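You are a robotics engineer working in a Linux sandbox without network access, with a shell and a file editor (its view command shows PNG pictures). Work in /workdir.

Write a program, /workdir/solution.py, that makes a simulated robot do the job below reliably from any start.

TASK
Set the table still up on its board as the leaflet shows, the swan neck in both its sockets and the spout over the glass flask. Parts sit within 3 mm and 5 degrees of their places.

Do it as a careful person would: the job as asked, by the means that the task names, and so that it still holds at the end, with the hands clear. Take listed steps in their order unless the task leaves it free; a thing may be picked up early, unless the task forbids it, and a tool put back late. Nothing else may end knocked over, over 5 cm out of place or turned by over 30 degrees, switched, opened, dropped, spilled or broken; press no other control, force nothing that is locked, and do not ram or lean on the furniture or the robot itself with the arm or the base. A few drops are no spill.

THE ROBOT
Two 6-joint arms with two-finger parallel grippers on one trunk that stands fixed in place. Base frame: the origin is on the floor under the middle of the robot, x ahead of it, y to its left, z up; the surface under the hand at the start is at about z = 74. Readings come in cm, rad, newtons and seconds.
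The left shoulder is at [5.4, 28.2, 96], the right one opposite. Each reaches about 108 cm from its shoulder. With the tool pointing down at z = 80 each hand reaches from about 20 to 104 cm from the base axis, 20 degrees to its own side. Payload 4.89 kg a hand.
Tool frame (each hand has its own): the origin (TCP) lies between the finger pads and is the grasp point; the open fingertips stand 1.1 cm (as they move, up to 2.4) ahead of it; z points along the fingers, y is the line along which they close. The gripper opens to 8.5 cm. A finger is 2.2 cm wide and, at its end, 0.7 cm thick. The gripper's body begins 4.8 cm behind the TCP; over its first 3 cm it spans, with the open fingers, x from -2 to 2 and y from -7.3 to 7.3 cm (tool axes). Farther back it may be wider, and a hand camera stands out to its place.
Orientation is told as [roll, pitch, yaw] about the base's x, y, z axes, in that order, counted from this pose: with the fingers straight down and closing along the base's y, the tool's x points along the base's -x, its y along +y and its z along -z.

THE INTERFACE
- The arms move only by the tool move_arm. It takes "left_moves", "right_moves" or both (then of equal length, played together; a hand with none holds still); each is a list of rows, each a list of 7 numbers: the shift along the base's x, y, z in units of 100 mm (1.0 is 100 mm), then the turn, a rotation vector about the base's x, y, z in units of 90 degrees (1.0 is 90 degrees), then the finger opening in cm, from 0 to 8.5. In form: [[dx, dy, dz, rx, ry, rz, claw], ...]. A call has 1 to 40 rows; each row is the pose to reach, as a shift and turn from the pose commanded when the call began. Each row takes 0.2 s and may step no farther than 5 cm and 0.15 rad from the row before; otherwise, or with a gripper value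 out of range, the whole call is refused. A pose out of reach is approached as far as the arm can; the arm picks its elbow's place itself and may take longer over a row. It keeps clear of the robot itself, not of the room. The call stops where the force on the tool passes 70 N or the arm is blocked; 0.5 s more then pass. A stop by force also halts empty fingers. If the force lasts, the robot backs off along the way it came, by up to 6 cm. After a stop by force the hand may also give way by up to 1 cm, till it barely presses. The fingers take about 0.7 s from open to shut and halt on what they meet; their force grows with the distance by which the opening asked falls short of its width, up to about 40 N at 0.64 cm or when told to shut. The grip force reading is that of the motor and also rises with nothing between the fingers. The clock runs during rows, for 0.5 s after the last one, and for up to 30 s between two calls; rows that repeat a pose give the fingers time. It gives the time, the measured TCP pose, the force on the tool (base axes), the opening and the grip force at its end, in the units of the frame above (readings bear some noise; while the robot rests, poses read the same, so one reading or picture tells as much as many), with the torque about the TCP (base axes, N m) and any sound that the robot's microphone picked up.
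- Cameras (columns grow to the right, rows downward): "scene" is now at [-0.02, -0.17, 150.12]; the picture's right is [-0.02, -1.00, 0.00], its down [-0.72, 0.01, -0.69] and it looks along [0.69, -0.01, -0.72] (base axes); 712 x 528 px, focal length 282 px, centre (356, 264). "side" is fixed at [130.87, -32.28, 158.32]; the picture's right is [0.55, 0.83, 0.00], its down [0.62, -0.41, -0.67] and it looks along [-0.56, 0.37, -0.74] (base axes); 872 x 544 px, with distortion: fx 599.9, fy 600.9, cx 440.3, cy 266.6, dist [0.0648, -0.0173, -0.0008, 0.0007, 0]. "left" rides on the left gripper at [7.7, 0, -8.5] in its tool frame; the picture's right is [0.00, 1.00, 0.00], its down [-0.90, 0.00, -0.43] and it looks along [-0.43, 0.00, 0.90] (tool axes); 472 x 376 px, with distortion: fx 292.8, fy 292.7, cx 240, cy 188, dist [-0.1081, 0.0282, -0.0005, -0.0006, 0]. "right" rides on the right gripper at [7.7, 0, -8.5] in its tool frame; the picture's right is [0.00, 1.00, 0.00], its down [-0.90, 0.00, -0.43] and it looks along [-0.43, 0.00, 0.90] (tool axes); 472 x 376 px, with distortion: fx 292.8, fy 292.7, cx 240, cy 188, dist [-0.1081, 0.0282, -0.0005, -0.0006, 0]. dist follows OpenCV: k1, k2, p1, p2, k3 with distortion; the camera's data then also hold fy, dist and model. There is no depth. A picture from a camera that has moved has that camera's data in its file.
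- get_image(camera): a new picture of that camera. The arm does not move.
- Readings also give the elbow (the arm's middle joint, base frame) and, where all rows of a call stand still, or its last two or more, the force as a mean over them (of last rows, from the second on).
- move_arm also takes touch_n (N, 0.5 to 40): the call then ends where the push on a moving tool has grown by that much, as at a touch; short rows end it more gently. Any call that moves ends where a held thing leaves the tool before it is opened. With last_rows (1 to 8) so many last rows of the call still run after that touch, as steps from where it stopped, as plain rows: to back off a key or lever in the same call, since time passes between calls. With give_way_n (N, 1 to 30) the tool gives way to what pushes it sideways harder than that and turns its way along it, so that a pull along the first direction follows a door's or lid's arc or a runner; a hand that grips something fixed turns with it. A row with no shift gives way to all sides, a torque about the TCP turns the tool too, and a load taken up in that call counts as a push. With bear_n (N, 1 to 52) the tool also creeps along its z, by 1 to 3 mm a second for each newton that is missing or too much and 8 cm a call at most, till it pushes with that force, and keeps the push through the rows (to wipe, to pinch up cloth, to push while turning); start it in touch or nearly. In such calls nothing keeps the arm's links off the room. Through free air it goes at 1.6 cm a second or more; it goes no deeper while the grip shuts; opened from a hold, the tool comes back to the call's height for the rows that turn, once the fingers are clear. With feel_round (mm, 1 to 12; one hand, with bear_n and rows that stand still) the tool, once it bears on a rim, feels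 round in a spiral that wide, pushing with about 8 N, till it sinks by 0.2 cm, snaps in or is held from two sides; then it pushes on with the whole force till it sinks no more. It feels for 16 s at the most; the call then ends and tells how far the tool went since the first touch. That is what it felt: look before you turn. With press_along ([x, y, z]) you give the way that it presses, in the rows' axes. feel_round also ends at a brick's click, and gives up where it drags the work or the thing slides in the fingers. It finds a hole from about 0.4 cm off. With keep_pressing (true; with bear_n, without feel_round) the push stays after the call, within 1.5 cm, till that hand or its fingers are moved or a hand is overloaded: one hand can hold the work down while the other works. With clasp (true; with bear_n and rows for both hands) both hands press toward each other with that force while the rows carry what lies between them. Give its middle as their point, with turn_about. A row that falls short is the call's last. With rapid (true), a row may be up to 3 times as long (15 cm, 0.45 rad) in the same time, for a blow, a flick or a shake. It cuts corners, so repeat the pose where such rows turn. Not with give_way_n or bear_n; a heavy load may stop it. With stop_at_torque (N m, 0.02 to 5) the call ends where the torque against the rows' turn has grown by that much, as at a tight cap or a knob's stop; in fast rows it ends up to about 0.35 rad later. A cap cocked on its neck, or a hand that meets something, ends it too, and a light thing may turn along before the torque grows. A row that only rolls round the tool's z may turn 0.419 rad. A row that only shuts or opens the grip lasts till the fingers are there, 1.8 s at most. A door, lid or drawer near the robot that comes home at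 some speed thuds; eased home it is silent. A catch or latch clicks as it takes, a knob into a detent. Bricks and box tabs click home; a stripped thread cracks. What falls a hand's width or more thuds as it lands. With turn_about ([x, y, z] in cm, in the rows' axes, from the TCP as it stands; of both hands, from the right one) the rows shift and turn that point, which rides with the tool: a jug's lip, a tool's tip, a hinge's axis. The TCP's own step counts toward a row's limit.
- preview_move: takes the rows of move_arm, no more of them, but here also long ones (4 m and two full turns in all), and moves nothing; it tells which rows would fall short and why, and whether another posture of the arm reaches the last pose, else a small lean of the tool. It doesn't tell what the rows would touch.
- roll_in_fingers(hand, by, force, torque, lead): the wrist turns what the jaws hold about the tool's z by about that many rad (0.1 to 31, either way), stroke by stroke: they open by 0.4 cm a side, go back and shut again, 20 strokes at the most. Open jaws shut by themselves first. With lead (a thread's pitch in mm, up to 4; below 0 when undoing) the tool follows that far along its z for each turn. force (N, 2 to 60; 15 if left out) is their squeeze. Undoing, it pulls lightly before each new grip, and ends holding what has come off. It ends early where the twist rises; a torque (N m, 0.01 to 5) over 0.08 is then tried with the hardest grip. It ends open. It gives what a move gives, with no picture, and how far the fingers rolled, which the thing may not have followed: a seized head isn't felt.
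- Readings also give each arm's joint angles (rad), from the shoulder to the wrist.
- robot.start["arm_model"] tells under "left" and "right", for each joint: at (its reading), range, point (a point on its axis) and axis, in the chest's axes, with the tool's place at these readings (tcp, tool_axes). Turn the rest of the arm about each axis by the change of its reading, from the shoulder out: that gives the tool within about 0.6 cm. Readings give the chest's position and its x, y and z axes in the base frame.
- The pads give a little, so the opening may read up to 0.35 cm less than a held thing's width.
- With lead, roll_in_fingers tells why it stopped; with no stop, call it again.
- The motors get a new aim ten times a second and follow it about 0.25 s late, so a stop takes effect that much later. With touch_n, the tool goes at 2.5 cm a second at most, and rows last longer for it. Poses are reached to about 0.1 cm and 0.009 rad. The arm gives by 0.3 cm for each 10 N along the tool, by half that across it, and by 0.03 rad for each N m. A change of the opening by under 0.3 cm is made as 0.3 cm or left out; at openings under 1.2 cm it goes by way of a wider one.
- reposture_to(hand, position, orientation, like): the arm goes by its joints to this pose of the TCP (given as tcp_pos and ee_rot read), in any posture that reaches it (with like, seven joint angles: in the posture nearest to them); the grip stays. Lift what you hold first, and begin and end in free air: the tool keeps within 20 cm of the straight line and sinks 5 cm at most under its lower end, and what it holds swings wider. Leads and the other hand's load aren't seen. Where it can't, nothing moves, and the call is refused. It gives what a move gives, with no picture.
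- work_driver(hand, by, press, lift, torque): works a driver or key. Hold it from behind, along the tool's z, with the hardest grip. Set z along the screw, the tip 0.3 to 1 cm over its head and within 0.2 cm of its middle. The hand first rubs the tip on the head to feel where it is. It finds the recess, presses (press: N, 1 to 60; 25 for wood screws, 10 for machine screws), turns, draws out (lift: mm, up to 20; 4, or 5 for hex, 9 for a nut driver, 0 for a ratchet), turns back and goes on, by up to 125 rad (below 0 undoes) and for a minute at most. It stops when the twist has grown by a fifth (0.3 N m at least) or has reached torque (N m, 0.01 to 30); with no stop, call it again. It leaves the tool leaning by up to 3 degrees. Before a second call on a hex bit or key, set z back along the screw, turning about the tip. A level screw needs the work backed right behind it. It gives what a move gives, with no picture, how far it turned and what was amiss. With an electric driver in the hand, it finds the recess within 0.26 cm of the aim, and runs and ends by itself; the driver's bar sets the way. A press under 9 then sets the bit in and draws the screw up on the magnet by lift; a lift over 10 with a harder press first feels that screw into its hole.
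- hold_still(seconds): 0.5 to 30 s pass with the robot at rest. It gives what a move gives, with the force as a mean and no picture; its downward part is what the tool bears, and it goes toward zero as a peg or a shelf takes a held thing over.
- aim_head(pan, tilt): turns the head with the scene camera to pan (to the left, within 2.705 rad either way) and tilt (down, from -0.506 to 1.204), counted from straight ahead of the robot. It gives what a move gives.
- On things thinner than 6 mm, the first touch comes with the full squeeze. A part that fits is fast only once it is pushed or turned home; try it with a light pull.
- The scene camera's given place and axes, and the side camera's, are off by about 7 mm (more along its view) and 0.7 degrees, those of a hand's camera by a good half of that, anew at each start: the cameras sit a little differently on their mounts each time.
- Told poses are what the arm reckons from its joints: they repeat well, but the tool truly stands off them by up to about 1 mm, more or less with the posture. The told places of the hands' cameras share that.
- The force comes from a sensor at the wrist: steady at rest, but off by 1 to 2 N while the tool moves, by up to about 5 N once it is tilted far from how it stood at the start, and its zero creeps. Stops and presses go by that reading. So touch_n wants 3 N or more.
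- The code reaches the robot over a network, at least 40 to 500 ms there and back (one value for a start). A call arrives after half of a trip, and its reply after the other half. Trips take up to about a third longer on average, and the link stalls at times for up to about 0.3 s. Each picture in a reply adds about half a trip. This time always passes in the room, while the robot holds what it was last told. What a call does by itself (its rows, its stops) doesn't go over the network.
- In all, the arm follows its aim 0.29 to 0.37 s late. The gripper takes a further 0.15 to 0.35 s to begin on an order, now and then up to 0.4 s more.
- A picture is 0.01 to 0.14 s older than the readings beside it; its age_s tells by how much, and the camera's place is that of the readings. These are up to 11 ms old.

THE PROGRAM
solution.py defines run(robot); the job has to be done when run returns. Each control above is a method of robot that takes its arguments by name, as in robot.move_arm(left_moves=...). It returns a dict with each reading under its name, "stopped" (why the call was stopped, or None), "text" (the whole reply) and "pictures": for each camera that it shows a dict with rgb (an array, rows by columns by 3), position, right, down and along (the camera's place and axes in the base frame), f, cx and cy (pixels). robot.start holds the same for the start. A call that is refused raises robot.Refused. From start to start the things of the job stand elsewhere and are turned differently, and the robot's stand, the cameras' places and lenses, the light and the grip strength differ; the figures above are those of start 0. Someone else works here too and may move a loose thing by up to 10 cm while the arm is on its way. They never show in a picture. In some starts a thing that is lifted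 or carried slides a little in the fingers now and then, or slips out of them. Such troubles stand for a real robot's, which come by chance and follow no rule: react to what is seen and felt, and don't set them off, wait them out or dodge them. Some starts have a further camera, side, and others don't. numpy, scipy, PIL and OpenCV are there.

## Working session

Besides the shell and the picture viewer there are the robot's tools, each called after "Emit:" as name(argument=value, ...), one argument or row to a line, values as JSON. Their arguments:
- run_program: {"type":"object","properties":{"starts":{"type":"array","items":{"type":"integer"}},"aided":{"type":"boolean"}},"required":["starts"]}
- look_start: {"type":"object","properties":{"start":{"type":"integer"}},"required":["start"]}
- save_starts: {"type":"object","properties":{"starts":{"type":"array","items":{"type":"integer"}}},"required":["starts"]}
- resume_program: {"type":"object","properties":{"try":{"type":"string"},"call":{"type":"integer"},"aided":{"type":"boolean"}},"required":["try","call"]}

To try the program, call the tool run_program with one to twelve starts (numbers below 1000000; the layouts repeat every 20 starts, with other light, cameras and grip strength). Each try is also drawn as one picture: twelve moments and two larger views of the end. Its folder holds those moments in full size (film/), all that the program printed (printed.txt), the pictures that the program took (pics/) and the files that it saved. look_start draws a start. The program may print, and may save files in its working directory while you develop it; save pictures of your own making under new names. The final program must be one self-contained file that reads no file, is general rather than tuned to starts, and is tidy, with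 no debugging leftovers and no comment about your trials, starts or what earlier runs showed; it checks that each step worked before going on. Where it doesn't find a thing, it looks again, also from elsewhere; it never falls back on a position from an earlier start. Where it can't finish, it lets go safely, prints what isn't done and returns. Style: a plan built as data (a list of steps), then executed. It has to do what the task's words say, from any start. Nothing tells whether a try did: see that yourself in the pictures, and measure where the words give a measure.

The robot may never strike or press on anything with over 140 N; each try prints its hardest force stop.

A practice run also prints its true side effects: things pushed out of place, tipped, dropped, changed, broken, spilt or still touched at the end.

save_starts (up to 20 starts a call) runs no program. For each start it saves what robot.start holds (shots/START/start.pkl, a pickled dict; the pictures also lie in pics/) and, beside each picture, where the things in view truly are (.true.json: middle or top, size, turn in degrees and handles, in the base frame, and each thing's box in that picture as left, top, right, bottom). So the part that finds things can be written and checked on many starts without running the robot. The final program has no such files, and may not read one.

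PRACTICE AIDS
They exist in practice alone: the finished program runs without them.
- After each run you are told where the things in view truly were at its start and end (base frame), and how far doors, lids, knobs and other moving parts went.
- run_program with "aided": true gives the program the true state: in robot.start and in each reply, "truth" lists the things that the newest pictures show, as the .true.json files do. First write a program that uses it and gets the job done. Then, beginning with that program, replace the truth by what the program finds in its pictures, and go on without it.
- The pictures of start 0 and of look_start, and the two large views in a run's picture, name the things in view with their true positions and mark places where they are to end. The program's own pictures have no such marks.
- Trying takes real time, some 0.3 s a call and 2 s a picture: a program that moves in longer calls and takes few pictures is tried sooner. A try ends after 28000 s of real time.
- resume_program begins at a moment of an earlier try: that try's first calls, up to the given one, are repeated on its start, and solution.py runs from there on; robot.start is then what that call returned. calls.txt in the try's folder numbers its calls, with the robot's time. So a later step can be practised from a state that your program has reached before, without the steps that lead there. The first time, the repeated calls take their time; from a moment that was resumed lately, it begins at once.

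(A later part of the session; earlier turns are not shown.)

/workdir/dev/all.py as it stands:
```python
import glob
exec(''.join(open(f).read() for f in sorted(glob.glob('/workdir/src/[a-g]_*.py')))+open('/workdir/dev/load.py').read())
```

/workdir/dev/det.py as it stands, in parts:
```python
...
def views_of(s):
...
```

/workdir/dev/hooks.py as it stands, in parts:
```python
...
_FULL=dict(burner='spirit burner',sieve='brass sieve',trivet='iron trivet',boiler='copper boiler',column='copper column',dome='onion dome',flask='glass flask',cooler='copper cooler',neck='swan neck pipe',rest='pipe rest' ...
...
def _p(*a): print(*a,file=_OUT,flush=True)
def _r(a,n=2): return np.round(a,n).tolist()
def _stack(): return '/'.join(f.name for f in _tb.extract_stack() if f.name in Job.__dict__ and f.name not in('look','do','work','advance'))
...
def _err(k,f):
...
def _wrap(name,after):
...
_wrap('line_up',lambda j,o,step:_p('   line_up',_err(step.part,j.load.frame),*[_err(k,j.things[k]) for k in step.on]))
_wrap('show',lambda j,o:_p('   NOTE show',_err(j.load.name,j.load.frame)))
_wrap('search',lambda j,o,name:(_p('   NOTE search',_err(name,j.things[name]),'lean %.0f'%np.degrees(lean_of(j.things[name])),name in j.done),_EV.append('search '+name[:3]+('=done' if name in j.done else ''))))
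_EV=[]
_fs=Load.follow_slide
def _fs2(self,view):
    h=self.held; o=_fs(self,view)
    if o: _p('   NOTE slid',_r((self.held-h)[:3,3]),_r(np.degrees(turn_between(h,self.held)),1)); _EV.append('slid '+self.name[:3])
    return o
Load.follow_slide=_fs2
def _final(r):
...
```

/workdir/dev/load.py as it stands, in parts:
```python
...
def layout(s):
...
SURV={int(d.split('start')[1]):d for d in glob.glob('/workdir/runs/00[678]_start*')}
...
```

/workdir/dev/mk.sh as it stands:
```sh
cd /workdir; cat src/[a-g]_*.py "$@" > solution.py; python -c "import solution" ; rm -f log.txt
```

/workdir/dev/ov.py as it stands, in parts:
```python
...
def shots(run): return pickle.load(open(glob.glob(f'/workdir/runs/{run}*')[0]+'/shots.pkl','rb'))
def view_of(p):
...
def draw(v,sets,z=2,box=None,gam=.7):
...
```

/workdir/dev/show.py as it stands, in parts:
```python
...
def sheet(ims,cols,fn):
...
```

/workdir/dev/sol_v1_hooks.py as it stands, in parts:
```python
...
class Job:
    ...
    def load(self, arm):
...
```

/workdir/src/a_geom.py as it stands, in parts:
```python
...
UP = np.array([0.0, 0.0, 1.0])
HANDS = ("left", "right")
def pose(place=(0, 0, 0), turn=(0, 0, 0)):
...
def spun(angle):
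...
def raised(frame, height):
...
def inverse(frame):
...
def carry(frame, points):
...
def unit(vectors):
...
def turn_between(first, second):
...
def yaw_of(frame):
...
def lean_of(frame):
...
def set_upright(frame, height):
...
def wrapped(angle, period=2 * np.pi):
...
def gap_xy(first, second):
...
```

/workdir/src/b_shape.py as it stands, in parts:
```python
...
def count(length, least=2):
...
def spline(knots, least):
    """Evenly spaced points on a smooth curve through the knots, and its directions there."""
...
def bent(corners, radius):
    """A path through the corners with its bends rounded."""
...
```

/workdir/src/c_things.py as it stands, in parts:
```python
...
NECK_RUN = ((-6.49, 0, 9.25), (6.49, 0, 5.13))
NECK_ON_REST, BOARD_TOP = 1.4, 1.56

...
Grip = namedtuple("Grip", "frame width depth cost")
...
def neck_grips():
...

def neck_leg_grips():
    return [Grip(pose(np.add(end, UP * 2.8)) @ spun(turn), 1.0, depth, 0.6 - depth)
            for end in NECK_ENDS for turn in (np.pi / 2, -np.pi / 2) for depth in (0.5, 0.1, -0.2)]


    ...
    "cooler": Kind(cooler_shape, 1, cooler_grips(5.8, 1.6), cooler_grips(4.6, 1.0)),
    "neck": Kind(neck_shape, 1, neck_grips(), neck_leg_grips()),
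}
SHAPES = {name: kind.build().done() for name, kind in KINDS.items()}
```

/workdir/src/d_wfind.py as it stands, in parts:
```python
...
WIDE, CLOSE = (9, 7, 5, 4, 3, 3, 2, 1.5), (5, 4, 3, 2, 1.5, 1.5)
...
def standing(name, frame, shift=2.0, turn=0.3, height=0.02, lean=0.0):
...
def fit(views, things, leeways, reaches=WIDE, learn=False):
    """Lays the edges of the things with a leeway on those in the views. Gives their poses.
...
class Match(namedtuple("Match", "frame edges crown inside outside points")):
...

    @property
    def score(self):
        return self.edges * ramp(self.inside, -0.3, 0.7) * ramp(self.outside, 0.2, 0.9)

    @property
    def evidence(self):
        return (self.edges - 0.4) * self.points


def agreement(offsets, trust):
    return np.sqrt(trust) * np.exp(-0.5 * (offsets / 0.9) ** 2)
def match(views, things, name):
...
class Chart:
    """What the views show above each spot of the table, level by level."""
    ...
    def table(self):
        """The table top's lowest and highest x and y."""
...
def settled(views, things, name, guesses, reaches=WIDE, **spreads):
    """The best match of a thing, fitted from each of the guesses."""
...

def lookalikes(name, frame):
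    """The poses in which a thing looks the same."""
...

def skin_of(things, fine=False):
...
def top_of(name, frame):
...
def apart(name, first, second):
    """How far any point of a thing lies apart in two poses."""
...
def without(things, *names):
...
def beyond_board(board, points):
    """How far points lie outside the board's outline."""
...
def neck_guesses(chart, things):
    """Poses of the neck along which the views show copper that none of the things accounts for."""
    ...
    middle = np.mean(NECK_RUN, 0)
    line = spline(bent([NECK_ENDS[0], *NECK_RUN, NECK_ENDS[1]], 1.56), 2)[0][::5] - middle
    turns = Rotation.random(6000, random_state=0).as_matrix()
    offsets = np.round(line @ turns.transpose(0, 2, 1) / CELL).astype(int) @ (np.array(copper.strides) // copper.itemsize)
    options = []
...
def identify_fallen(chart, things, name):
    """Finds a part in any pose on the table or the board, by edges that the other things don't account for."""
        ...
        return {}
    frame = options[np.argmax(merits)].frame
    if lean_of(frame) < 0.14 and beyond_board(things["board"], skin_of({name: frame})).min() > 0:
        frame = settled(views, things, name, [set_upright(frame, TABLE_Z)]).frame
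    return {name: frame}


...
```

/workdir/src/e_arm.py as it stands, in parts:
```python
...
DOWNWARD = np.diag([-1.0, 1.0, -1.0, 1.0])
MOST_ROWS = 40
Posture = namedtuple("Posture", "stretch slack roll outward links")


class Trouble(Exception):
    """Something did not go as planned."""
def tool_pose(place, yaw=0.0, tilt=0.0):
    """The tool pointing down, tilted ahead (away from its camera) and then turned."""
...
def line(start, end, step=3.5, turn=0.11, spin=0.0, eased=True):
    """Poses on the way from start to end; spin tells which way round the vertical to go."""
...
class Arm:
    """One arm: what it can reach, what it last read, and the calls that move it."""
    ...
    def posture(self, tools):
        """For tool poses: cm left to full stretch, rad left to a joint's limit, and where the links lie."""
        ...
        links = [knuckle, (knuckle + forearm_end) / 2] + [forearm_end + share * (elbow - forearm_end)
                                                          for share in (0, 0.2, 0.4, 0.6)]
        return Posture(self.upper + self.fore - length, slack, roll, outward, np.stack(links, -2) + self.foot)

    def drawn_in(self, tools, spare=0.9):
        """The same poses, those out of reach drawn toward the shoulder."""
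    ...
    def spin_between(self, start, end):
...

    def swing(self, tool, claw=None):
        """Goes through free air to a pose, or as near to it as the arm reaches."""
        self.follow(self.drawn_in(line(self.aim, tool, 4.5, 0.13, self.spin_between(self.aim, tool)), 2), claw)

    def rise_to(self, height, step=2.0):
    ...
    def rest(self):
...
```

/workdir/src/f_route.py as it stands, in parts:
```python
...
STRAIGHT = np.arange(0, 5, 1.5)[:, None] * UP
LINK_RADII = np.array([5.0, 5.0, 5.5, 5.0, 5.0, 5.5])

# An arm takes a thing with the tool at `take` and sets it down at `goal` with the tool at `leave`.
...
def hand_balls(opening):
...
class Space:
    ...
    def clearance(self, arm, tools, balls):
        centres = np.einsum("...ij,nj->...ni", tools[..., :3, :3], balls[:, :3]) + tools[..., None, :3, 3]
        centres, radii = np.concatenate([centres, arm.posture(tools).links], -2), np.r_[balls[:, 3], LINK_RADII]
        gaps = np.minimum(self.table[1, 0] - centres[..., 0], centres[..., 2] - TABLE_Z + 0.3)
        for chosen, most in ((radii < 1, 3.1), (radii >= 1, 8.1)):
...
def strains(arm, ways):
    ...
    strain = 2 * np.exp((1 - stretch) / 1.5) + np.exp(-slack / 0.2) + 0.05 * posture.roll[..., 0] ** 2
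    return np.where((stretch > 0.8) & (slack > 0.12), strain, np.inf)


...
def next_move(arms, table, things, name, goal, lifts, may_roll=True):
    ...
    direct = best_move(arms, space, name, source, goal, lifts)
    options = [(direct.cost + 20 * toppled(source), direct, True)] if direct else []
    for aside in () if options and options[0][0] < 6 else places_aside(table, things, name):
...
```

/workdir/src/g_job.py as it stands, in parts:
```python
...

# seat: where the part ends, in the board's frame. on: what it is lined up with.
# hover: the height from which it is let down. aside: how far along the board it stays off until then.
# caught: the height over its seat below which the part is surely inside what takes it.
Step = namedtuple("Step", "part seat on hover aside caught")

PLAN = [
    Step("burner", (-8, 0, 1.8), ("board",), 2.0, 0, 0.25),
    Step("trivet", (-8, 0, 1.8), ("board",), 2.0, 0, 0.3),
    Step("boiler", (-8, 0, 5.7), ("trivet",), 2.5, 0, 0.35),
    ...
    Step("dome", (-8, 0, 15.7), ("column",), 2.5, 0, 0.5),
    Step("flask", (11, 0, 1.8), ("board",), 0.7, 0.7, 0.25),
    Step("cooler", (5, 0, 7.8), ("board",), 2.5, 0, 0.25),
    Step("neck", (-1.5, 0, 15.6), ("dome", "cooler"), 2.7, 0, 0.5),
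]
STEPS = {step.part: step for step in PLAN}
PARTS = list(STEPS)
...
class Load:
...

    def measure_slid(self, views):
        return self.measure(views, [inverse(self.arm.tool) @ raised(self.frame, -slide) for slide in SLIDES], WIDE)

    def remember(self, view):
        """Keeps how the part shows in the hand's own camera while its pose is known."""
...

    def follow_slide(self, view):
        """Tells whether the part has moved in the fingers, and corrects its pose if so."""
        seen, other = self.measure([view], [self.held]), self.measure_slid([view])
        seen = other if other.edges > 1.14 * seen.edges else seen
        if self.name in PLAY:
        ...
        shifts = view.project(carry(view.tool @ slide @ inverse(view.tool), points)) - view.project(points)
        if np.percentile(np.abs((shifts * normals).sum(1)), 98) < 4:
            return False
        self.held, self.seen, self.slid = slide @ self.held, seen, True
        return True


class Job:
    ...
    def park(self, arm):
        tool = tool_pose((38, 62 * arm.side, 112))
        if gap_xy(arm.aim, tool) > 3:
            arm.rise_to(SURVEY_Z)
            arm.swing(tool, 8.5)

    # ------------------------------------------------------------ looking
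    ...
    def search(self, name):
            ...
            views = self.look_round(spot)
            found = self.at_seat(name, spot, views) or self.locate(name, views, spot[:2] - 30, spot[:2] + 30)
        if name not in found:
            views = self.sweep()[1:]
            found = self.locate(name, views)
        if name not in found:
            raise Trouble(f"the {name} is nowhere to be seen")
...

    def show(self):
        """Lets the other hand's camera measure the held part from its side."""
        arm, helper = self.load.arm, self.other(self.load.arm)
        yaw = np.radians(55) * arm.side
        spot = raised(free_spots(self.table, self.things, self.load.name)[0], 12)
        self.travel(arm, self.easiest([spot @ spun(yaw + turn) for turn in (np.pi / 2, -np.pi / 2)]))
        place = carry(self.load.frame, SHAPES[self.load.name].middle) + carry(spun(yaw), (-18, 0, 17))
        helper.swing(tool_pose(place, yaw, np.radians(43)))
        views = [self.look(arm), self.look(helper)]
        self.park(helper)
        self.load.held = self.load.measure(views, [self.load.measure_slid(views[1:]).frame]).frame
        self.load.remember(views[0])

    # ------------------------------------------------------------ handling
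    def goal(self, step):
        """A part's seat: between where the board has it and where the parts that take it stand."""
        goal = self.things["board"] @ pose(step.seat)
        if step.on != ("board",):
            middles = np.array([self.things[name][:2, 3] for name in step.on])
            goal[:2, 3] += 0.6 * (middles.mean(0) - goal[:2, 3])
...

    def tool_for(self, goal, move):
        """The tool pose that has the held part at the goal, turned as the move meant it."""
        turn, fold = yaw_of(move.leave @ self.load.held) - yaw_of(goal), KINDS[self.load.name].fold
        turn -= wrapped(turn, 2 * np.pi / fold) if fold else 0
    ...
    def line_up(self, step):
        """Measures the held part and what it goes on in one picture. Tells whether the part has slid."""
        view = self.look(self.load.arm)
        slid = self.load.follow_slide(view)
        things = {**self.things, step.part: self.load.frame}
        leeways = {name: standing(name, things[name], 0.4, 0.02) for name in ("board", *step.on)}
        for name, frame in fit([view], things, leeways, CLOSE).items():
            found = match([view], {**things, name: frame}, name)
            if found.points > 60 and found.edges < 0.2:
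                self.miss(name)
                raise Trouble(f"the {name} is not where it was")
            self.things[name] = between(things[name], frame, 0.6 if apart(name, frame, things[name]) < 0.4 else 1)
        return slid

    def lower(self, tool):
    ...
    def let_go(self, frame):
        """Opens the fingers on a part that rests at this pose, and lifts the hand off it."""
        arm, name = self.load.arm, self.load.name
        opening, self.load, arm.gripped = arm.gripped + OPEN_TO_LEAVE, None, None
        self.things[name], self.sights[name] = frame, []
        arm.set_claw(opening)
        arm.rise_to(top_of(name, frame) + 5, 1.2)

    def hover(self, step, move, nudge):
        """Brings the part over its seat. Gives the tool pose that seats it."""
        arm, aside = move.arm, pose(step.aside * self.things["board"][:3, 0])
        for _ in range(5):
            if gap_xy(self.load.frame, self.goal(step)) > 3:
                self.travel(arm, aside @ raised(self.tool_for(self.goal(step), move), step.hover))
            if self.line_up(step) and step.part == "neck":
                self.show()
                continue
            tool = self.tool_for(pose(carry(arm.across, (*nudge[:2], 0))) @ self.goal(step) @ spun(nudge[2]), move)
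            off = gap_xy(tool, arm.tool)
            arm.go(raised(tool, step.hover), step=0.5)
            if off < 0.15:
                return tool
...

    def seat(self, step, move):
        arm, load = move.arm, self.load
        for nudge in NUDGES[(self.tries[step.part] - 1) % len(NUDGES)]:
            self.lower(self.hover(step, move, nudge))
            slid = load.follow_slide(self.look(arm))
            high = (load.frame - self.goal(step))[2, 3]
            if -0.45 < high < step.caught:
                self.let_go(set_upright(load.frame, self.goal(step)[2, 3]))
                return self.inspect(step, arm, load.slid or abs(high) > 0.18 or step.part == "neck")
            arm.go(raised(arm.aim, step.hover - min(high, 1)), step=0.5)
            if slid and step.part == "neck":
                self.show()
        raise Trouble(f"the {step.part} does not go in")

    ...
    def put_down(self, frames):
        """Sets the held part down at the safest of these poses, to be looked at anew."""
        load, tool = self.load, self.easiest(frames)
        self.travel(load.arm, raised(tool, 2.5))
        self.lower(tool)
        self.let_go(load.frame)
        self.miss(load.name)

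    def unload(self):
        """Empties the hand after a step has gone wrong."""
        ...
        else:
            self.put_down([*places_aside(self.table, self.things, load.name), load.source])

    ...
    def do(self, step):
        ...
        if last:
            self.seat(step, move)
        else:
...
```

```bash
cd /workdir; cat > /tmp/t18.py <<'E'
exec(open('dev/ov.py').read())
S=shots('023_start21'); P=S[125:128]; V=[view_of(p) for p in P]; T=without(P[0]['things'],'neck'); c=np.array([74.6,10.5,93])
ch=Chart(V,c[:2]-27,c[:2]+33,on_wood=True)
G=neck_guesses(ch,T)
d=lambda f:'%.2f t%.0f'%(np.linalg.norm(carry(f,SHAPES['neck'].middle)-c),np.degrees(lean_of(f)))
for g in G:
    m=settled(V,T,'neck',g,(13,11,*WIDE),height=.5,lean=.15); m2=settled(V,T,'neck',[m.frame],(13,11,*WIDE),height=.5,lean=.15); print(d(g[0]),d(m.frame),'%.2f'%m.edges,d(m2.frame),'%.2f'%m2.edges)
f=identify_fallen(ch,T,'neck')['neck']
sheet([draw(v,[({'neck':f},(0,255,0)),({'neck':G[0][0]},(255,0,0))],1.2) for v in V],3,'dev/a.png')
E
python /tmp/t18.py
```

```text
2.03 t39 2.11 t37 0.43 2.06 t37 0.41
2.33 t35 2.23 t34 0.38 2.04 t34 0.40
31.43 t128 30.95 t127 0.41 30.85 t125 0.42
2.09 t8 1.60 t3 0.48 1.48 t6 0.49
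0.68 t26 0.54 t27 0.53 0.54 t24 0.57
31.33 t128 30.88 t127 0.39 30.68 t126 0.40
33.15 t128 32.86 t129 0.45 33.06 t130 0.42
31.95 t128 31.62 t127 0.42 31.65 t127 0.41
30.69 t126 30.06 t125 0.44 30.18 t125 0.42
1.91 t46 1.85 t44 0.51 1.92 t43 0.52
32.14 t135 30.91 t128 0.42 30.43 t123 0.42
29.57 t128 29.17 t126 0.40 29.31 t126 0.37
```

View /workdir/dev/a.png

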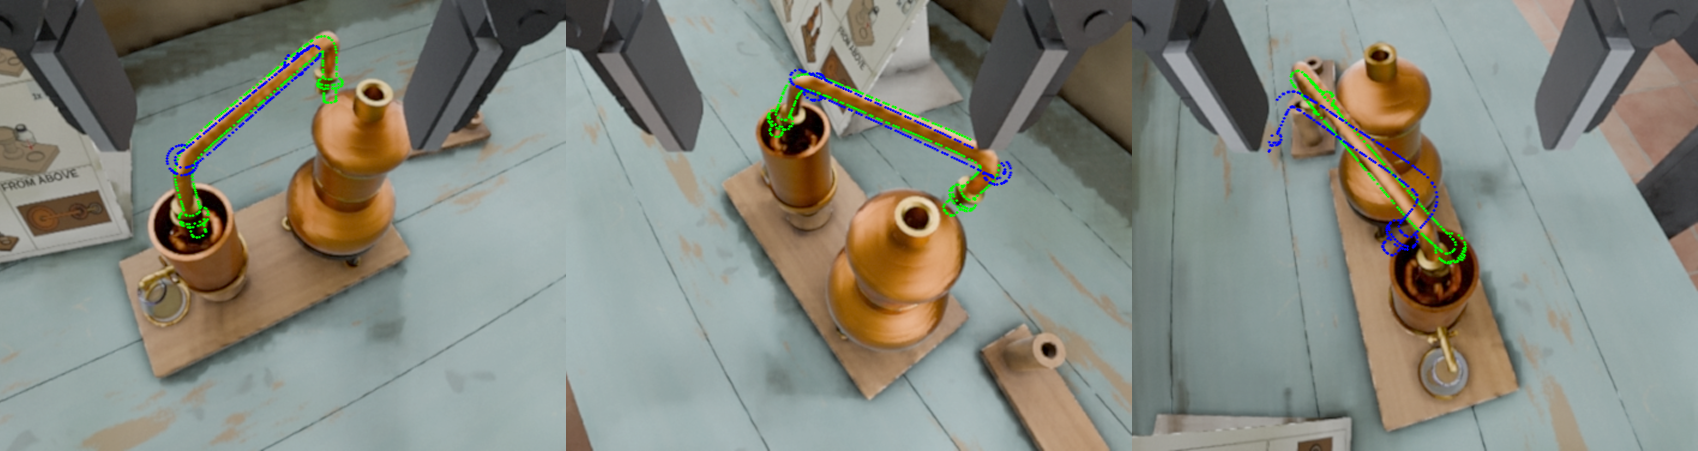

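```bash
cd /workdir; python - <<'E'
p='/workdir/src/d_wfind.py'; s=open(p).read()
s=s.replace('''def lookalikes(''','''def refined(views, things, name, frame, pivot):
    """The best match of a thing near a pose, fitted again and again from small shifts and turns about a point."""
    chance, anchor, best = np.random.default_rng(0), pose(pivot), None
    for _ in range(4):
        jolts = [pose(*chance.normal(0, [[0.35], [0.11]], (2, 3))) for _ in range(10)]
        guesses = [frame] + [anchor @ jolt @ inverse(anchor) @ frame for jolt in jolts]
        found = settled(views, things, name, guesses, (11, *WIDE), height=1.0, lean=0.3)
        if best and found.evidence < best.evidence + 3:
            break
        best, frame = found, found.frame
    return best


def lookalikes(''',1)
s=s.replace('''    frame = options[np.argmax(merits)].frame
    if lean_of(frame) < 0.14 and beyond_board(things["board"], skin_of({name: frame})).min() > 0:
''','''    frame = options[np.argmax(merits)].frame
    if name == "neck":
        frame = refined(views, things, name, frame, carry(frame, SHAPES[name].middle)).frame
    elif lean_of(frame) < 0.14 and beyond_board(things["board"], skin_of({name: frame})).min() > 0:
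''')
open(p,'w').write(s)
E
python /tmp/t17.py
```

```text
022_start21 99 t97 | guess 0.61 t84 | 0.19 t96 e0.78 1.1 6.2s
022_start25 96 t97 | guess 0.45 t95 | 0.20 t91 e0.71 1.0 5.3s
022_start25 102 t97 | guess 0.75 t91 | 0.15 t96 e0.76 1.1 6.5s
022_start25 108 t97 | guess 0.39 t91 | 0.32 t90 e0.70 1.0 5.0s
022_start28 99 t116 | guess 0.55 t117 | 0.19 t118 e0.73 1.1 5.9s
022_start28 108 t97 | guess 0.20 t99 | 0.17 t100 e0.74 1.0 5.4s
022_start28 114 t7 | guess 0.61 t5 | 0.32 t8 e0.79 1.0 6.5s
023_start21 116 t97 | guess 0.72 t112 | 0.12 t100 e0.72 1.0 6.1s
023_start21 125 t14 | guess 2.03 t39 | 0.14 t15 e0.70 1.0 10.8s
023_start25 99 t97 | guess 0.57 t97 | 0.35 t95 e0.77 1.0 4.9s
023_start25 124 t5 | guess 0.77 t4 | 0.24 t5 e0.75 1.0 6.1s
023_start28 93 t97 | guess 1.59 t136 | 0.26 t91 e0.75 1.1 5.4s
023_start28 99 t97 | guess 0.30 t111 | 0.19 t93 e0.77 1.0 5.2s
023_start28 105 t114 | guess 0.31 t111 | 0.08 t114 e0.80 1.0 7.1s
023_start28 111 t119 | guess 0.47 t121 | 0.08 t118 e0.77 0.9 5.6s
```

```bash
cd /workdir; cat > /tmp/t19.py <<'E'
exec(open('dev/ov.py').read())
def centre(f):
    return carry(f,SHAPES['neck'].middle)
for run in sorted(glob.glob('runs/0*_*')):
    try: S=pickle.load(open(run+'/shots.pkl','rb'))
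    except Exception: continue
    for i,p in enumerate(S[:-1]):
        if p.get('tag','').endswith('show') and S[i+1]['tag'].endswith('show') and p['part']=='neck' and p['cam']!=S[i+1]['cam'] and 'paint' in p:
            t=[t for t in S[i+1]['truth'] if t['name']=='swan neck pipe'][0]
            V=[view_of(q) for q in S[i:i+2]]; f0=p['tool']@p['held']; t0=time.time()
            m=refined(V,p['things'],'neck',f0,p['tool'][:3,3]); 
            d=lambda f:'%s y%.1f t%.1f'%(np.round(centre(f)-t['centre'],2),np.degrees(wrapped(yaw_of(f)-np.radians(t['yaw']))),np.degrees(lean_of(f)))
            print(run[5:],i,'t%d'%t['tilt'],'before',d(f0),'after',d(m.frame),'e%.2f'%m.edges,'%.1fs'%(time.time()-t0),flush=True)
print(SHAPES['neck'].middle)
E
python /tmp/t19.py
```

```text
019_start0 85 t3 before [-0.18 -0.08  1.4 ] y-0.3 t0.3 after [ 0.06 -0.    0.1 ] y-0.0 t2.1 e0.72 4.5s
023_start25 114 t0 before [ 0.06  0.04 -1.06] y0.4 t0.1 after [ 0.1   0.05 -0.06] y0.5 t0.7 e0.66 3.6s
023_start25 118 t7 before [ 0.38  0.31 -1.34] y0.1 t0.3 after [ 0.16  0.02 -0.12] y-0.5 t6.0 e0.67 4.5s
023_start25 122 t4 before [ 0.42  0.23 -1.18] y-0.2 t0.3 after [ 0.15 -0.1  -0.13] y-0.9 t4.0 e0.66 4.6s
[1.81156770e-03 5.55111512e-17 4.68369503e+00]
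```

```bash
cd /workdir; python - <<'E'
def edit(p,*pairs):
    s=open(p).read()
    for a,b in pairs:
        assert s.count(a)==1,(p,a,s.count(a))
        s=s.replace(a,b)
    open(p,'w').write(s)

edit('src/c_things.py',
('''def neck_leg_grips():
    return [Grip(pose(np.add(end, UP * 2.8)) @ spun(turn), 1.0, depth, 0.6 - depth)
            for end in NECK_ENDS for turn in (np.pi / 2, -np.pi / 2) for depth in (0.5, 0.1, -0.2)]
''','''def fallen_neck_grips():
    """By a leg it can be set upright; by its run it can only be laid elsewhere."""
    (high, low), quarters = np.array(NECK_RUN), (np.pi / 2, -np.pi / 2)
    slope = (0, np.arctan2((high - low)[2], (low - high)[0]), 0)
    legs = [Grip(pose(np.add(end, UP * 2.8)) @ spun(turn), 1.0, depth, 0.6 - depth)
            for end in NECK_ENDS for turn in quarters for depth in (0.5, 0.1, -0.2)]
    return legs + [Grip(pose(high + share * (low - high), slope) @ pose(turn=(side, 0, 0)) @ spun(flip), 1.0, 0.25, 1)
                   for share in (0.3, 0.5, 0.7) for side in quarters for flip in (0, np.pi)]
'''),
('neck_grips(), neck_leg_grips())','neck_grips(), fallen_neck_grips())'),
('NECK_ON_REST, BOARD_TOP = 1.4, 1.56','''NECK_LINE = spline(bent([NECK_ENDS[0], *NECK_RUN, NECK_ENDS[1]], 1.56), 2)[0][::5]
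NECK_ON_REST, BOARD_TOP = 1.4, 1.56'''))

edit('src/d_wfind.py',
('''    line = spline(bent([NECK_ENDS[0], *NECK_RUN, NECK_ENDS[1]], 1.56), 2)[0][::5] - middle
''',''),
('np.round(line @ turns','np.round((NECK_LINE - middle) @ turns'))

edit('src/e_arm.py',
('''    def drawn_in(self''','''    def body(self, tools, balls):
        """The centres and radii of balls that ride with the tool and of those that fill the arm's links."""
        centres = np.einsum("...ij,nj->...ni", tools[..., :3, :3], balls[:, :3]) + tools[..., None, :3, 3]
        return np.concatenate([centres, self.posture(tools).links], -2), np.r_[balls[:, 3], LINK_RADII]

    def drawn_in(self'''),
('''MOST_ROWS = 40
''','''MOST_ROWS = 40
HAND_EYE = (7.7, 0, -8.5)
LINK_RADII = np.array([5.0, 5.0, 5.5, 5.0, 5.0, 5.5])
'''),
('''    def swing(self, tool, claw=None):
        """Goes through free air to a pose, or as near to it as the arm reaches."""
        self.follow(self.drawn_in(line(self.aim, tool, 4.5, 0.13, self.spin_between(self.aim, tool)), 2), claw)
''','''    def arc_to(self, tool):
        """The way through free air to a pose, or as near to it as the arm reaches."""
        return self.drawn_in(line(self.aim, tool, 4.5, 0.13, self.spin_between(self.aim, tool)), 2)

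    def swing(self, tool, claw=None):
        self.follow(self.arc_to(tool), claw)
'''),
('''    @property
    def lost_hold''','''    @property
    def berth(self):
        return tool_pose((38, 62 * self.side, 112))

    @property
    def parked(self):
        return gap_xy(self.aim, self.berth) < 3

    @property
    def lost_hold'''))

edit('src/f_route.py',
('LINK_RADII = np.array([5.0, 5.0, 5.5, 5.0, 5.0, 5.5])\n',''),
('''        centres = np.einsum("...ij,nj->...ni", tools[..., :3, :3], balls[:, :3]) + tools[..., None, :3, 3]
        centres, radii = np.concatenate([centres, arm.posture(tools).links], -2), np.r_[balls[:, 3], LINK_RADII]
''','''        centres, radii = arm.body(tools, balls)
'''),
('''    return np.where((stretch > 0.8) & (slack > 0.12), strain, np.inf)
''','''    level = np.abs(ways[..., 2, 1]).max(-1) < 0.65
    return np.where((stretch > 0.8) & (slack > 0.12) & level, strain, np.inf)


def viewpoint(helper, holder, space, frame):
    """The tool pose from which one hand best sees the side of the neck that the other holds, or None."""
    middle, (centres, radii) = carry(frame, SHAPES["neck"].middle), holder.body(holder.aim, hand_balls(1.0))
    tools = np.array([tool_pose(middle, yaw, tilt) @ pose(-away * UP) for yaw in np.radians(range(-120, 121, 15))
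                      for tilt in np.radians((25, 40, 55)) for away in (20, 27, 35, 45)])
    eyes = np.array([carry(tool, HAND_EYE) for tool in tools])
    rays = np.linspace(carry(frame, NECK_LINE[::3]), eyes[:, None], 25, axis=2)[:, :, 2:]
    hand = cKDTree(centres[radii > 2]).query(rays)[0] < 4
    hidden = (hand | (space.tree.query(rays, distance_upper_bound=1)[0] < 1)).any(2).mean(1)
    costs = (strains(helper, tools[:, None]) + (unit(eyes - middle) @ frame[:3, :3]) ** 2 @ (8, 0, 3) + 10 * hidden
             + np.linalg.norm(eyes - middle, axis=1) / 8)
    for tool in tools[np.argsort(costs)[:np.isfinite(costs).sum()]]:
        way = helper.arc_to(tool)
        own, own_radii = helper.body(way, hand_balls(8.5))
        gap = (np.linalg.norm(own[:, :, None] - centres, axis=-1) - own_radii[:, None] - radii).min()
        if gap > 8 and space.clearance(helper, way, hand_balls(8.5)).min() > 2.4 and helper.posture(way).slack.min() > 0.02:
            return tool
    return None
'''),
('direct.cost + 20 * toppled(source)','direct.cost + 20 * (toppled(source) and name != "neck")'))

edit('src/g_job.py',
('''# seat: where the part ends, in the board's frame. on: what it is lined up with.''',
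 '''# seat: where the part ends, in the frame of its base. on: the parts that take it.'''),
('Step = namedtuple("Step", "part seat on hover aside caught")','Step = namedtuple("Step", "part seat on hover aside caught base", defaults=("board",))'),
('(-8, 0, 1.8), ("board",), 2.0, 0, 0.25','(-8, 0, 1.8), (), 2.0, 0, 0.25'),
('(-8, 0, 1.8), ("board",), 2.0, 0, 0.3','(-8, 0, 1.8), (), 2.0, 0, 0.3'),
('(11, 0, 1.8), ("board",),','(11, 0, 1.8), (),'),
('(5, 0, 7.8), ("board",),','(5, 0, 7.8), (),'),
('''2.7, 0, 0.5),
]
''','''2.7, 0, 0.6),
]
BACK_ON_REST = Step("neck", (0, 0, NECK_ON_REST), (), 2.7, 0, 0.6, "rest")
'''),
('''    def measure_slid(self, views):
        return self.measure(views, [inverse(self.arm.tool) @ raised(self.frame, -slide) for slide in SLIDES], WIDE)

''',''),
('''    def follow_slide(self, view):
        """Tells whether the part has moved in the fingers, and corrects its pose if so."""
        seen, other = self.measure([view], [self.held]), self.measure_slid([view])
''','''    def follow(self, views):
        """Corrects the part's pose if the views show that it has moved in the fingers."""
        if len(views) == 1:
            return self.follow_slide(views[0])
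        frame = refined(views, self.things, self.name, self.frame, self.arm.tool[:3, 3]).frame
        if apart(self.name, frame, self.frame) > 0.2:
            self.held, self.slid = inverse(self.arm.tool) @ frame, True
            self.remember(views[0])

    def follow_slide(self, view):
        """The same from the hand's own camera alone, by how the part showed in it before."""
        slides = [inverse(self.arm.tool) @ raised(self.frame, -slide) for slide in SLIDES]
        seen, other = self.measure([view], [self.held]), self.measure([view], slides, WIDE)
'''),
('''        if np.percentile(np.abs((shifts * normals).sum(1)), 98) < 4:
            return False
        self.held, self.seen, self.slid = slide @ self.held, seen, True
        return True
''','''        if np.percentile(np.abs((shifts * normals).sum(1)), 98) > 4:
            self.held, self.seen, self.slid = slide @ self.held, seen, True
'''),
('''        tool = tool_pose((38, 62 * arm.side, 112))
        if gap_xy(arm.aim, tool) > 3:
            arm.rise_to(SURVEY_Z)
            arm.swing(tool, 8.5)
''','''        if not arm.parked:
            arm.rise_to(SURVEY_Z)
            arm.swing(arm.berth, 8.5)
'''),
('''            found = self.at_seat(name, spot, views) or self.locate(name, views, spot[:2] - 30, spot[:2] + 30)
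''','''            bounds = np.clip([spot[:2] - 30, spot[:2] + 30], self.table[0] - 3, self.table[1] + 3)
            found = self.at_seat(name, spot, views) or self.locate(name, views, *bounds)
'''),
('found = self.locate(name, views)\n','found = self.locate(name, views, self.table[0] - 3, self.table[1] + 3)\n'),
('''    def show(self):
        """Lets the other hand's camera measure the held part from its side."""
        arm, helper = self.load.arm, self.other(self.load.arm)
        yaw = np.radians(55) * arm.side
        spot = raised(free_spots(self.table, self.things, self.load.name)[0], 12)
        self.travel(arm, self.easiest([spot @ spun(yaw + turn) for turn in (np.pi / 2, -np.pi / 2)]))
        place = carry(self.load.frame, SHAPES[self.load.name].middle) + carry(spun(yaw), (-18, 0, 17))
        helper.swing(tool_pose(place, yaw, np.radians(43)))
        views = [self.look(arm), self.look(helper)]
        self.park(helper)
        self.load.held = self.load.measure(views, [self.load.measure_slid(views[1:]).frame]).frame
        self.load.remember(views[0])
''','''    def watch(self):
        """Measures the held part anew and gives the pictures. The neck is also seen from its side by the other hand."""
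        arm, helper = self.load.arm, self.other(self.load.arm)
        if self.load.name == "neck" and helper.parked:
            tool = viewpoint(helper, arm, Space(self.things, self.table), self.load.frame)
            if tool is not None:
                helper.swing(tool)
                arm.rest()
        views = [self.look(one) for one in ((arm,) if helper.parked else (arm, helper))]
        self.load.follow(views)
        return views
'''),
('''        """A part's seat: between where the board has it and where the parts that take it stand."""
        goal = self.things["board"] @ pose(step.seat)
        if step.on != ("board",):
''','''        """A part's seat: between where its base has it and where the parts that take it stand."""
        goal = self.things[step.base] @ pose(step.seat)
        if step.on:
'''),
('''    def tool_for(self, goal, move):
        """The tool pose that has the held part at the goal, turned as the move meant it."""
        turn, fold = yaw_of(move.leave @''','''    def tool_for(self, goal, leave):
        """The tool pose that has the held part at the goal, turned about as the pose `leave` has it."""
        turn, fold = yaw_of(leave @'''),
('''        """Measures the held part and what it goes on in one picture. Tells whether the part has slid."""
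        view = self.look(self.load.arm)
        slid = self.load.follow_slide(view)
        things = {**self.things, step.part: self.load.frame}
        leeways = {name: standing(name, things[name], 0.4, 0.02) for name in ("board", *step.on)}
        for name, frame in fit([view], things, leeways, CLOSE).items():
            found = match([view], {**things, name: frame}, name)
''','''        """Measures the held part and what it goes on in the same pictures."""
        views = self.watch()
        things = {**self.things, step.part: self.load.frame}
        leeways = {name: standing(name, things[name], 0.4, 0.02) for name in (step.base, *step.on)}
        for name, frame in fit(views, things, leeways, CLOSE).items():
            found = match(views, {**things, name: frame}, name)
'''),
('''things[name]) < 0.4 else 1)
        return slid
''','''things[name]) < 0.4 else 1)
'''),
('''        arm, name = self.load.arm, self.load.name
        opening, self.load, arm.gripped = arm.gripped + OPEN_TO_LEAVE, None, None
        self.things[name], self.sights[name] = frame, []
        arm.set_claw(opening)
        arm.rise_to(top_of(name, frame) + 5, 1.2)
''','''        arm, name, source = self.load.arm, self.load.name, self.load.source
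        opening, self.load, arm.gripped = arm.gripped + OPEN_TO_LEAVE, None, None
        self.things[name], self.sights[name] = frame, []
        arm.set_claw(opening)
        self.park(self.other(arm))
        if toppled(source):
            arm.go(arm.aim @ pose(-3 * UP), step=0.6)
        arm.rise_to(top_of(name, frame) + 5, 1.2)
'''),
('''    def hover(self, step, move, nudge):
        """Brings the part over its seat. Gives the tool pose that seats it."""
        arm, aside = move.arm, pose(step.aside * self.things["board"][:3, 0])
        for _ in range(5):
            if gap_xy(self.load.frame, self.goal(step)) > 3:
                self.travel(arm, aside @ raised(self.tool_for(self.goal(step), move), step.hover))
            if self.line_up(step) and step.part == "neck":
                self.show()
                continue
            tool = self.tool_for(pose(carry(arm.across, (*nudge[:2], 0))) @ self.goal(step) @ spun(nudge[2]), move)
            off = gap_xy(tool, arm.tool)
            arm.go(raised(tool, step.hover), step=0.5)
''','''    def hover(self, step, leave, nudge=(0, 0, 0)):
        """Brings the part over its seat. Gives the tool pose that seats it."""
        load, arm = self.load, self.load.arm
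        if gap_xy(load.frame, self.goal(step)) > 3 or toppled(load.frame):
            first = pose(step.aside * self.things["board"][:3, 0] + (step.hover + 3 * toppled(load.source)) * UP)
            self.travel(arm, first @ self.tool_for(self.goal(step), leave))
        for _ in range(5):
            self.line_up(step)
            tool = self.tool_for(pose(carry(arm.across, (*nudge[:2], 0))) @ self.goal(step) @ spun(nudge[2]), leave)
            off = max(gap_xy(tool, arm.tool), 5 * np.linalg.norm(turn_between(tool, arm.tool)))
            if off > 0.8:
                self.park(self.other(arm))
            arm.go(raised(tool, step.hover), step=0.5)
'''),
('''    def seat(self, step, move):
        arm, load = move.arm, self.load
        for nudge in NUDGES[(self.tries[step.part] - 1) % len(NUDGES)]:
            self.lower(self.hover(step, move, nudge))
            slid = load.follow_slide(self.look(arm))
            high = (load.frame - self.goal(step))[2, 3]
            if -0.45 < high < step.caught:
                self.let_go(set_upright(load.frame, self.goal(step)[2, 3]))
                return self.inspect(step, arm, load.slid or abs(high) > 0.18 or step.part == "neck")
            arm.go(raised(arm.aim, step.hover - min(high, 1)), step=0.5)
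            if slid and step.part == "neck":
                self.show()
''','''    def seat(self, step, leave):
        load, arm, is_neck = self.load, self.load.arm, step.part == "neck"
        for nudge in NUDGES[(self.tries[step.part] - 1) % len(NUDGES)]:
            self.lower(self.hover(step, leave, nudge))
            self.watch()
            goal = self.goal(step)
            high = (load.frame - goal)[2, 3]
            if -0.45 < (apart("neck", load.frame, goal) if is_neck else high) < step.caught:
                self.let_go(set_upright(load.frame, goal[2, 3]))
                return self.inspect(step, arm, load.slid or abs(high) > 0.18 or is_neck)
            arm.go(raised(arm.aim, step.hover - min(high, 1)), step=0.5)
'''),
('''        load, tool = self.load, self.easiest(frames)
        self.travel(load.arm, raised(tool, 2.5))
''','''        load, tool = self.load, self.easiest(frames)
        rests = places_aside(self.table, without(self.things, *self.missing), "neck") if load.name == "neck" else []
        if rests and apart("neck", tool @ load.held, rests[0]) < 1.5:
            tool = self.hover(BACK_ON_REST, tool)
        else:
            self.travel(load.arm, raised(tool, 2.5))
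'''),
('self.put_down([*places_aside(self.table, self.things, load.name), load.source])','self.put_down([*places_aside(self.table, self.things, load.name), load.source])'+''),
('self.seat(step, move)','self.seat(step, move.leave)'),
)
edit('dev/hooks.py',
("""_wrap('show',lambda j,o:_p('   NOTE show',_err(j.load.name,j.load.frame)))
""","""_wrap('watch',lambda j,o:j.load.name=='neck' and _p('   NOTE watch',len(o),_r(carry(j.load.frame,SHAPES['neck'].middle)-_T[_FULL['neck']]['centre']),'y%.1f'%np.degrees(wrapped(yaw_of(j.load.frame)-np.radians(_T[_FULL['neck']]['yaw']))),'t%.1f'%np.degrees(lean_of(j.load.frame)),_T[_FULL['neck']]['tilt']))
"""),
('_fs=Load.follow_slide','_fs=Load.follow'),('Load.follow_slide=_fs2','Load.follow=_fs2'),('o=_fs(self,view)\n    if o:','o=_fs(self,view)\n    if h is not self.held:'))
E
sh dev/mk.sh dev/hooks.py; cat dev/load.py
cat > /tmp/t20.py <<'E'
exec(open('dev/det.py').read().split("if __name__")[0])
class R: pass
for s in range(20,40):
    T=layout(s); r=R(); r.start=pickle.load(open(f'shots/{s%20}/start.pkl','rb')); arms=[Arm(r,h) for h in HANDS]
    cams,V=views_of(s); O=Chart(V[:1]).table(); J=R(); J.things=T
    for q in PLAN[:-1]: T[q.part]=T['board']@pose(q.seat)
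    q=PLAN[-1]; m,fin=next_move(arms,O,T,'neck',T['board']@pose(q.seat),Job.lifts(J,q)); out=[]
    h=arms[m.arm is arms[0]]; h.aim=h.berth
    for tool,f in ((m.leave,m.goal),(m.take,T['neck'])):
        m.arm.aim=raised(tool,2.7); f=raised(f,2.7); t=time.time()
        v=viewpoint(h,m.arm,Space(without(T,'neck'),O),f)
        if v is None: out.append('NONE'); continue
        e=carry(inverse(f),carry(v,HAND_EYE))-SHAPES['neck'].middle
        out.append('%s d%.0f %s %.1fs'%(np.round(v[:3,3]),np.linalg.norm(e),np.round(unit(e),2),time.time()-t))
    print(s,m.arm.hand,fin,np.round(m.leave[:3,3]),' | '.join(out),flush=True)
E
python /tmp/t20.py
```

```text
import pickle,glob,json,sys,time,os
sys.path.insert(0,'/workdir/dev'); from show import sheet
FULL=dict(burner='spirit burner',sieve='brass sieve',trivet='iron trivet',boiler='copper boiler',column='copper column',dome='onion dome',flask='glass flask',cooler='copper cooler',neck='swan neck pipe',rest='pipe rest',board='still board',leaflet='leaflet')
SHORT={v:k for k,v in FULL.items()}
def trueframe(t):
    k=SHORT[t['name']]; y=np.radians(t['yaw']); c=np.array([*t['centre'][:2],t['foot_top_z'][0]])
    if k=='cooler': c[:2]-=1.72*np.array([np.cos(y),np.sin(y)])
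    return pose(c,UP*y)
def layout(s):
    T={}
    for f in glob.glob(f'/workdir/shots/{s%20}/pics/*.true.json'):
        for t in json.load(open(f))['things']:
            if t['name'] in SHORT: T[SHORT[t['name']]]=trueframe(t)
    return T
SURV={int(d.split('start')[1]):d for d in glob.glob('/workdir/runs/00[678]_start*')}
def survey(s): return pickle.load(open(SURV[s]+'/shots.pkl','rb'))
20 right True [ 86. -11.  98.] [ 77.   3. 108.] d30 [ 0.35 -0.87  0.34] 0.2s | [ 75. -29.  94.] d30 [-0.47 -0.81  0.34] 0.1s
21 right True [72. 10. 98.] [ 56.  11. 108.] d30 [0.02 0.94 0.34] 0.1s | [ 63. -10.  94.] d30 [-0.11 -0.93  0.34] 0.1sTraceback (most recent call last):
  File "/tmp/t20.py", line 5, in <module>
    cams,V=views_of(s); O=Chart(V[:1]).table(); J=R(); J.things=T
           ~~~~~~~~^^^
  File "<string>", line 4, in views_of
  File "<string>", line 1815, in survey
KeyError: 22
```

```bash
cd /workdir; python - <<'E'
exec(open('/dev/stdin').read()) if 0 else None
s=open('src/e_arm.py').read()
s=s.replace('LINK_RADII = np.array([5.0, 5.0, 5.5, 5.0, 5.0, 5.5])','LINK_RADII = np.array([5.0, 5.0, 5.5, 5.0, 5.0, 5.5, 6.0, 8.0])').replace('(0, 0.2, 0.4, 0.6)]','(0, 0.2, 0.4, 0.6, 0.8, 1)]')
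open('src/e_arm.py','w').write(s)
E
python - <<'E'
exec(open('/workdir/dev/all.py').read())
print(sorted(SURV))
E
sed -i 's/for s in range(20,40):/for s in sorted({k%20:k for k in SURV}.values()):/' /tmp/t20.py
sed -i "s/out.append('%s d%.0f %s %.1fs'%(np.round(v\[:3,3\]),np.linalg.norm(e),np.round(unit(e),2),time.time()-t))/a,b=h.body(h.arc_to(v),hand_balls(8.5)); c,d=m.arm.body(m.arm.aim,hand_balls(1.0)); out.append('%s d%.0f %s gap%.0f'%(np.round(v[:3,3]),np.linalg.norm(e),np.round(unit(e),2),(np.linalg.norm(a[:,:,None]-c,axis=-1)-b[:,None]-d).min()))/" /tmp/t20.py; python /tmp/t20.py
```

```text
[2, 20, 21, 23, 24, 25, 26, 27, 28, 29, 30, 31, 32, 33, 34, 35, 36, 37, 38, 39]
2 right True [85. -4. 98.] [ 81.  13. 118.] d36 [ 0.06 -0.79  0.61] gap11 | [ 62. -24.  94.] d30 [-0.13 -0.93  0.34] gap9
20 right True [ 86. -11.  98.] [ 77.   3. 108.] d30 [ 0.35 -0.87  0.34] gap9 | [ 75. -29.  94.] d30 [-0.47 -0.81  0.34] gap10
21 right True [72. 10. 98.] [ 56.  11. 108.] d30 [0.02 0.94 0.34] gap9 | [ 63. -10.  94.] d30 [-0.11 -0.93  0.34] gap9
23 right True [74.  4. 98.] [ 75.  22. 118.] d36 [0.01 0.79 0.61] gap12 | [ 56. -22.  98.] d36 [-0.64 -0.66  0.39] gap9
24 right True [83. -3. 98.] [ 78.  14. 118.] d36 [ 0.03 -0.79  0.61] gap11 | [ 65. -26.  94.] d30 [-0.   -0.94  0.34] gap9
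25 right True [ 94. -12.  98.] [ 85.   2. 108.] d30 [ 0.34 -0.88  0.34] gap9 | [ 61. -33.  94.] d30 [-0.02 -0.94  0.34] gap9
26 right True [79. 10. 98.] [ 62.  10. 108.] d30 [-0.02 -0.94  0.34] gap9 | [ 63. -11.  94.] d30 [-0.13 -0.93  0.34] gap9
27 right True [87.  4. 98.] [ 76.  16. 108.] d30 [-0.4   0.85  0.34] gap8 | [ 59. -14. 103.] d44 [-0.38 -0.82  0.42] gap9
28 right True [69. -9. 98.] [ 61.   5. 108.] d30 [-0.38  0.86  0.34] gap9 | [ 51. -23.  94.] d30 [-0.44 -0.83  0.34] gap9
29 right True [ 67. -13.  98.] [ 68.   4. 118.] d36 [-0.14  0.78  0.61] gap12 | [ 57. -30.  98.] d36 [-0.38 -0.84  0.39] gap11
30 right True [71.  6. 98.] [ 55.  10. 108.] d30 [-0.15 -0.93  0.34] gap9 | [ 54. -24.  94.] d30 [-0.54 -0.77  0.34] gap10
31 right True [65.  4. 98.] [ 48.   3. 108.] d30 [-0.11 -0.93  0.34] gap9 | [ 44. -24.  94.] d30 [-0.08 -0.94  0.34] gap10
32 right True [71. -1. 98.] [ 55.  -1. 108.] d30 [-0.07 -0.94  0.34] gap10 | [ 56. -29.  98.] d36 [-0.59 -0.71  0.39] gap11
33 right True [83.  0. 98.] [ 67.   5. 108.] d30 [-0.08 -0.94  0.34] gap9 | [ 75. -27.  94.] d30 [-0.03 -0.94  0.34] gap9
34 right True [67.  1. 98.] [ 51.   5. 108.] d30 [-0.13 -0.93  0.34] gap10 | [ 63. -24.  94.] d30 [-0.15 -0.93  0.34] gap10
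35 right True [80. -4. 98.] [ 75.  13. 118.] d36 [ 0.08 -0.79  0.61] gap11 | [ 74. -28.  94.] d30 [-0.4  -0.85  0.34] gap10
36 right True [82. -7. 98.] [ 66.  -6. 108.] d30 [0.1  0.94 0.34] gap9 | [ 66. -32.  94.] d30 [-0.02 -0.94  0.34] gap9
37 right True [78.  5. 98.] [ 78.  22. 118.] d36 [ 0.23 -0.76  0.61] gap10 | [ 58. -22.  94.] d30 [-0.05 -0.94  0.34] gap9
38 right True [66.  0. 98.] [ 50.   0. 108.] d30 [ 0.05 -0.94  0.34] gap9 | [ 46. -31.  98.] d36 [-0.54 -0.75  0.39] gap11
39 right True [79. -2. 98.] [ 79.  16. 118.] d36 [ 0.14 -0.78  0.61] gap11 | [ 53. -22.  94.] d30 [-0.32 -0.88  0.34] gap9
```

```bash
cd /workdir; sed -i 's/if gap > 8 and/if gap > 12 and/' src/f_route.py; python /tmp/t20.py | cut -c1-150; cat > dev/neckdrop.py <<'E'

import random as _rnd
_LEFT=[3]; _fo=Arm.follow; MOST_TRIES=14; MOST_REPEATS=6
def _follow(self,way,claw=None,**o):
    j=_J[0]
    if j.load and j.load.arm is self and j.load.name=='neck' and _LEFT[0] and _stack().endswith('hover/travel') and len(way)>8 and (not toppled(j.load.source) or _rnd.random()<.3):
        _LEFT[0]-=1; name='neck'; k=min(int(len(way)*_rnd.uniform(0,.6)),len(way)-1,34); w=way[:k+5]+[way[-1]]*max(0,k+5-len(way))
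        rows=[[*((t[:3,3]-self.aim[:3,3])/10).tolist(),*(turn_between(self.aim,t)/(np.pi/2)).tolist(),0. if i<k else float(min(self.opening+2.5,8.5))] for i,t in enumerate(w)]
        self.reading=self.robot.move_arm(**{self.hand+'_moves':rows}); self.aim=w[-1]; self.claw=rows[-1][-1]; self.reading=self.robot.hold_still(seconds=2)
        self.robot.get_image(camera='scene'); t=_T[_FULL[name]]
        print('DROP %d/%d h%.0f'%(k,len(way),(way[min(k+1,len(way)-1)]@j.load.held)[2,3]-74),'-> tilt',t['tilt'],t['centre'],'call',self.robot.n)
        self.reading['stopped']='left the tool'
        raise Trouble('dropped')
    return _fo(self,way,claw,**o)
Arm.follow=_follow
E
sh dev/mk.sh dev/hooks.py dev/neckdrop.py
```

```text
2 right True [85. -4. 98.] [ 79.  18. 124.] d44 [ 0.05 -0.76  0.64] gap15 | [ 58. -18.  98.] d36 [-0.36 -0.85  0.39] gap13
20 right True [ 86. -11.  98.] [ 80.  11. 124.] d44 [ 0.09 -0.76  0.64] gap15 | [ 72. -23.  98.] d36 [-0.65 -0.65  0.39] gap13
21 right True [72. 10. 98.] [ 51.  17. 112.] d36 [0.25 0.89 0.39] gap14 | [57. -9. 98.] d36 [-0.11 -0.92  0.39] gap12
23 right True [74.  4. 98.] [ 75.  27. 124.] d44 [0.01 0.77 0.64] gap16 | [ 42. -18. 109.] d54 [-0.62 -0.64  0.45] gap15
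24 right True [83. -3. 98.] [ 83.  14. 118.] d36 [-0.18 -0.77  0.61] gap13 | [ 60. -20.  98.] d36 [-0.24 -0.89  0.39] gap12
25 right True [ 94. -12.  98.] [ 73.   8. 117.] d44 [ 0.53 -0.73  0.42] gap15 | [ 60. -26.  98.] d36 [-0.25 -0.89  0.39] gap14
26 right True [79. 10. 98.] [ 58.  16. 112.] d36 [-0.25 -0.89  0.39] gap16 | [58. -8. 98.] d36 [-0.13 -0.91  0.39] gap14
27 right True [87.  4. 98.] [ 72.  20. 112.] d36 [-0.39  0.84  0.39] gap14 | [ 55.  -3. 109.] d54 [-0.57 -0.68  0.45] gap17
28 right True [69. -9. 98.] [ 65.   8. 118.] d36 [-0.12  0.78  0.61] gap12 | [ 39. -20. 103.] d44 [-0.43 -0.8   0.42] gap14
29 right True [ 67. -13.  98.] [ 68.   4. 118.] d36 [-0.14  0.78  0.61] gap12 | [ 54. -21. 103.] d44 [-0.57 -0.7   0.42] gap14
30 right True [71.  6. 98.] [ 50.  12. 112.] d36 [-0.14 -0.91  0.39] gap13 | [ 49. -23.  98.] d36 [-0.53 -0.76  0.39] gap13
31 right True [65.  4. 98.] [ 43.   9. 112.] d36 [-0.35 -0.85  0.39] gap13 | [ 32. -21. 103.] d44 [-0.08 -0.9   0.42] gap14
32 right True [71. -1. 98.] [ 50.   5. 112.] d36 [-0.3  -0.87  0.39] gap12 | [ 50. -27. 103.] d44 [-0.58 -0.69  0.42] gap12
33 right True [83.  0. 98.] [ 62.   6. 112.] d36 [-0.08 -0.92  0.39] gap13 | [ 71. -20.  98.] d36 [-0.27 -0.88  0.39] gap14
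34 right True [67.  1. 98.] [ 46.   6. 112.] d36 [-0.13 -0.91  0.39] gap13 | [ 62. -17.  98.] d36 [-0.38 -0.84  0.39] gap13
35 right True [80. -4. 98.] [ 80.  13. 118.] d36 [-0.12 -0.78  0.61] gap12 | [ 68. -26.  98.] d36 [-0.39 -0.84  0.39] gap12
36 right True [82. -7. 98.] [ 61.  -1. 112.] d36 [0.33 0.86 0.39] gap13 | [ 57. -22. 103.] d44 [-0.25 -0.87  0.42] gap14
37 right True [78.  5. 98.] [ 78.  27. 124.] d44 [ 0.22 -0.73  0.64] gap14 | [ 53. -17.  98.] d36 [-0.28 -0.88  0.39] gap12
38 right True [66.  0. 98.] [ 45.   6. 112.] d36 [-0.19 -0.9   0.39] gap13 | [ 40. -30. 103.] d44 [-0.53 -0.73  0.42] gap13
39 right True [79. -2. 98.] [ 79.  21. 124.] d44 [ 0.13 -0.75  0.64] gap15 | [ 41. -19. 103.] d44 [-0.31 -0.85  0.42] gap15
```

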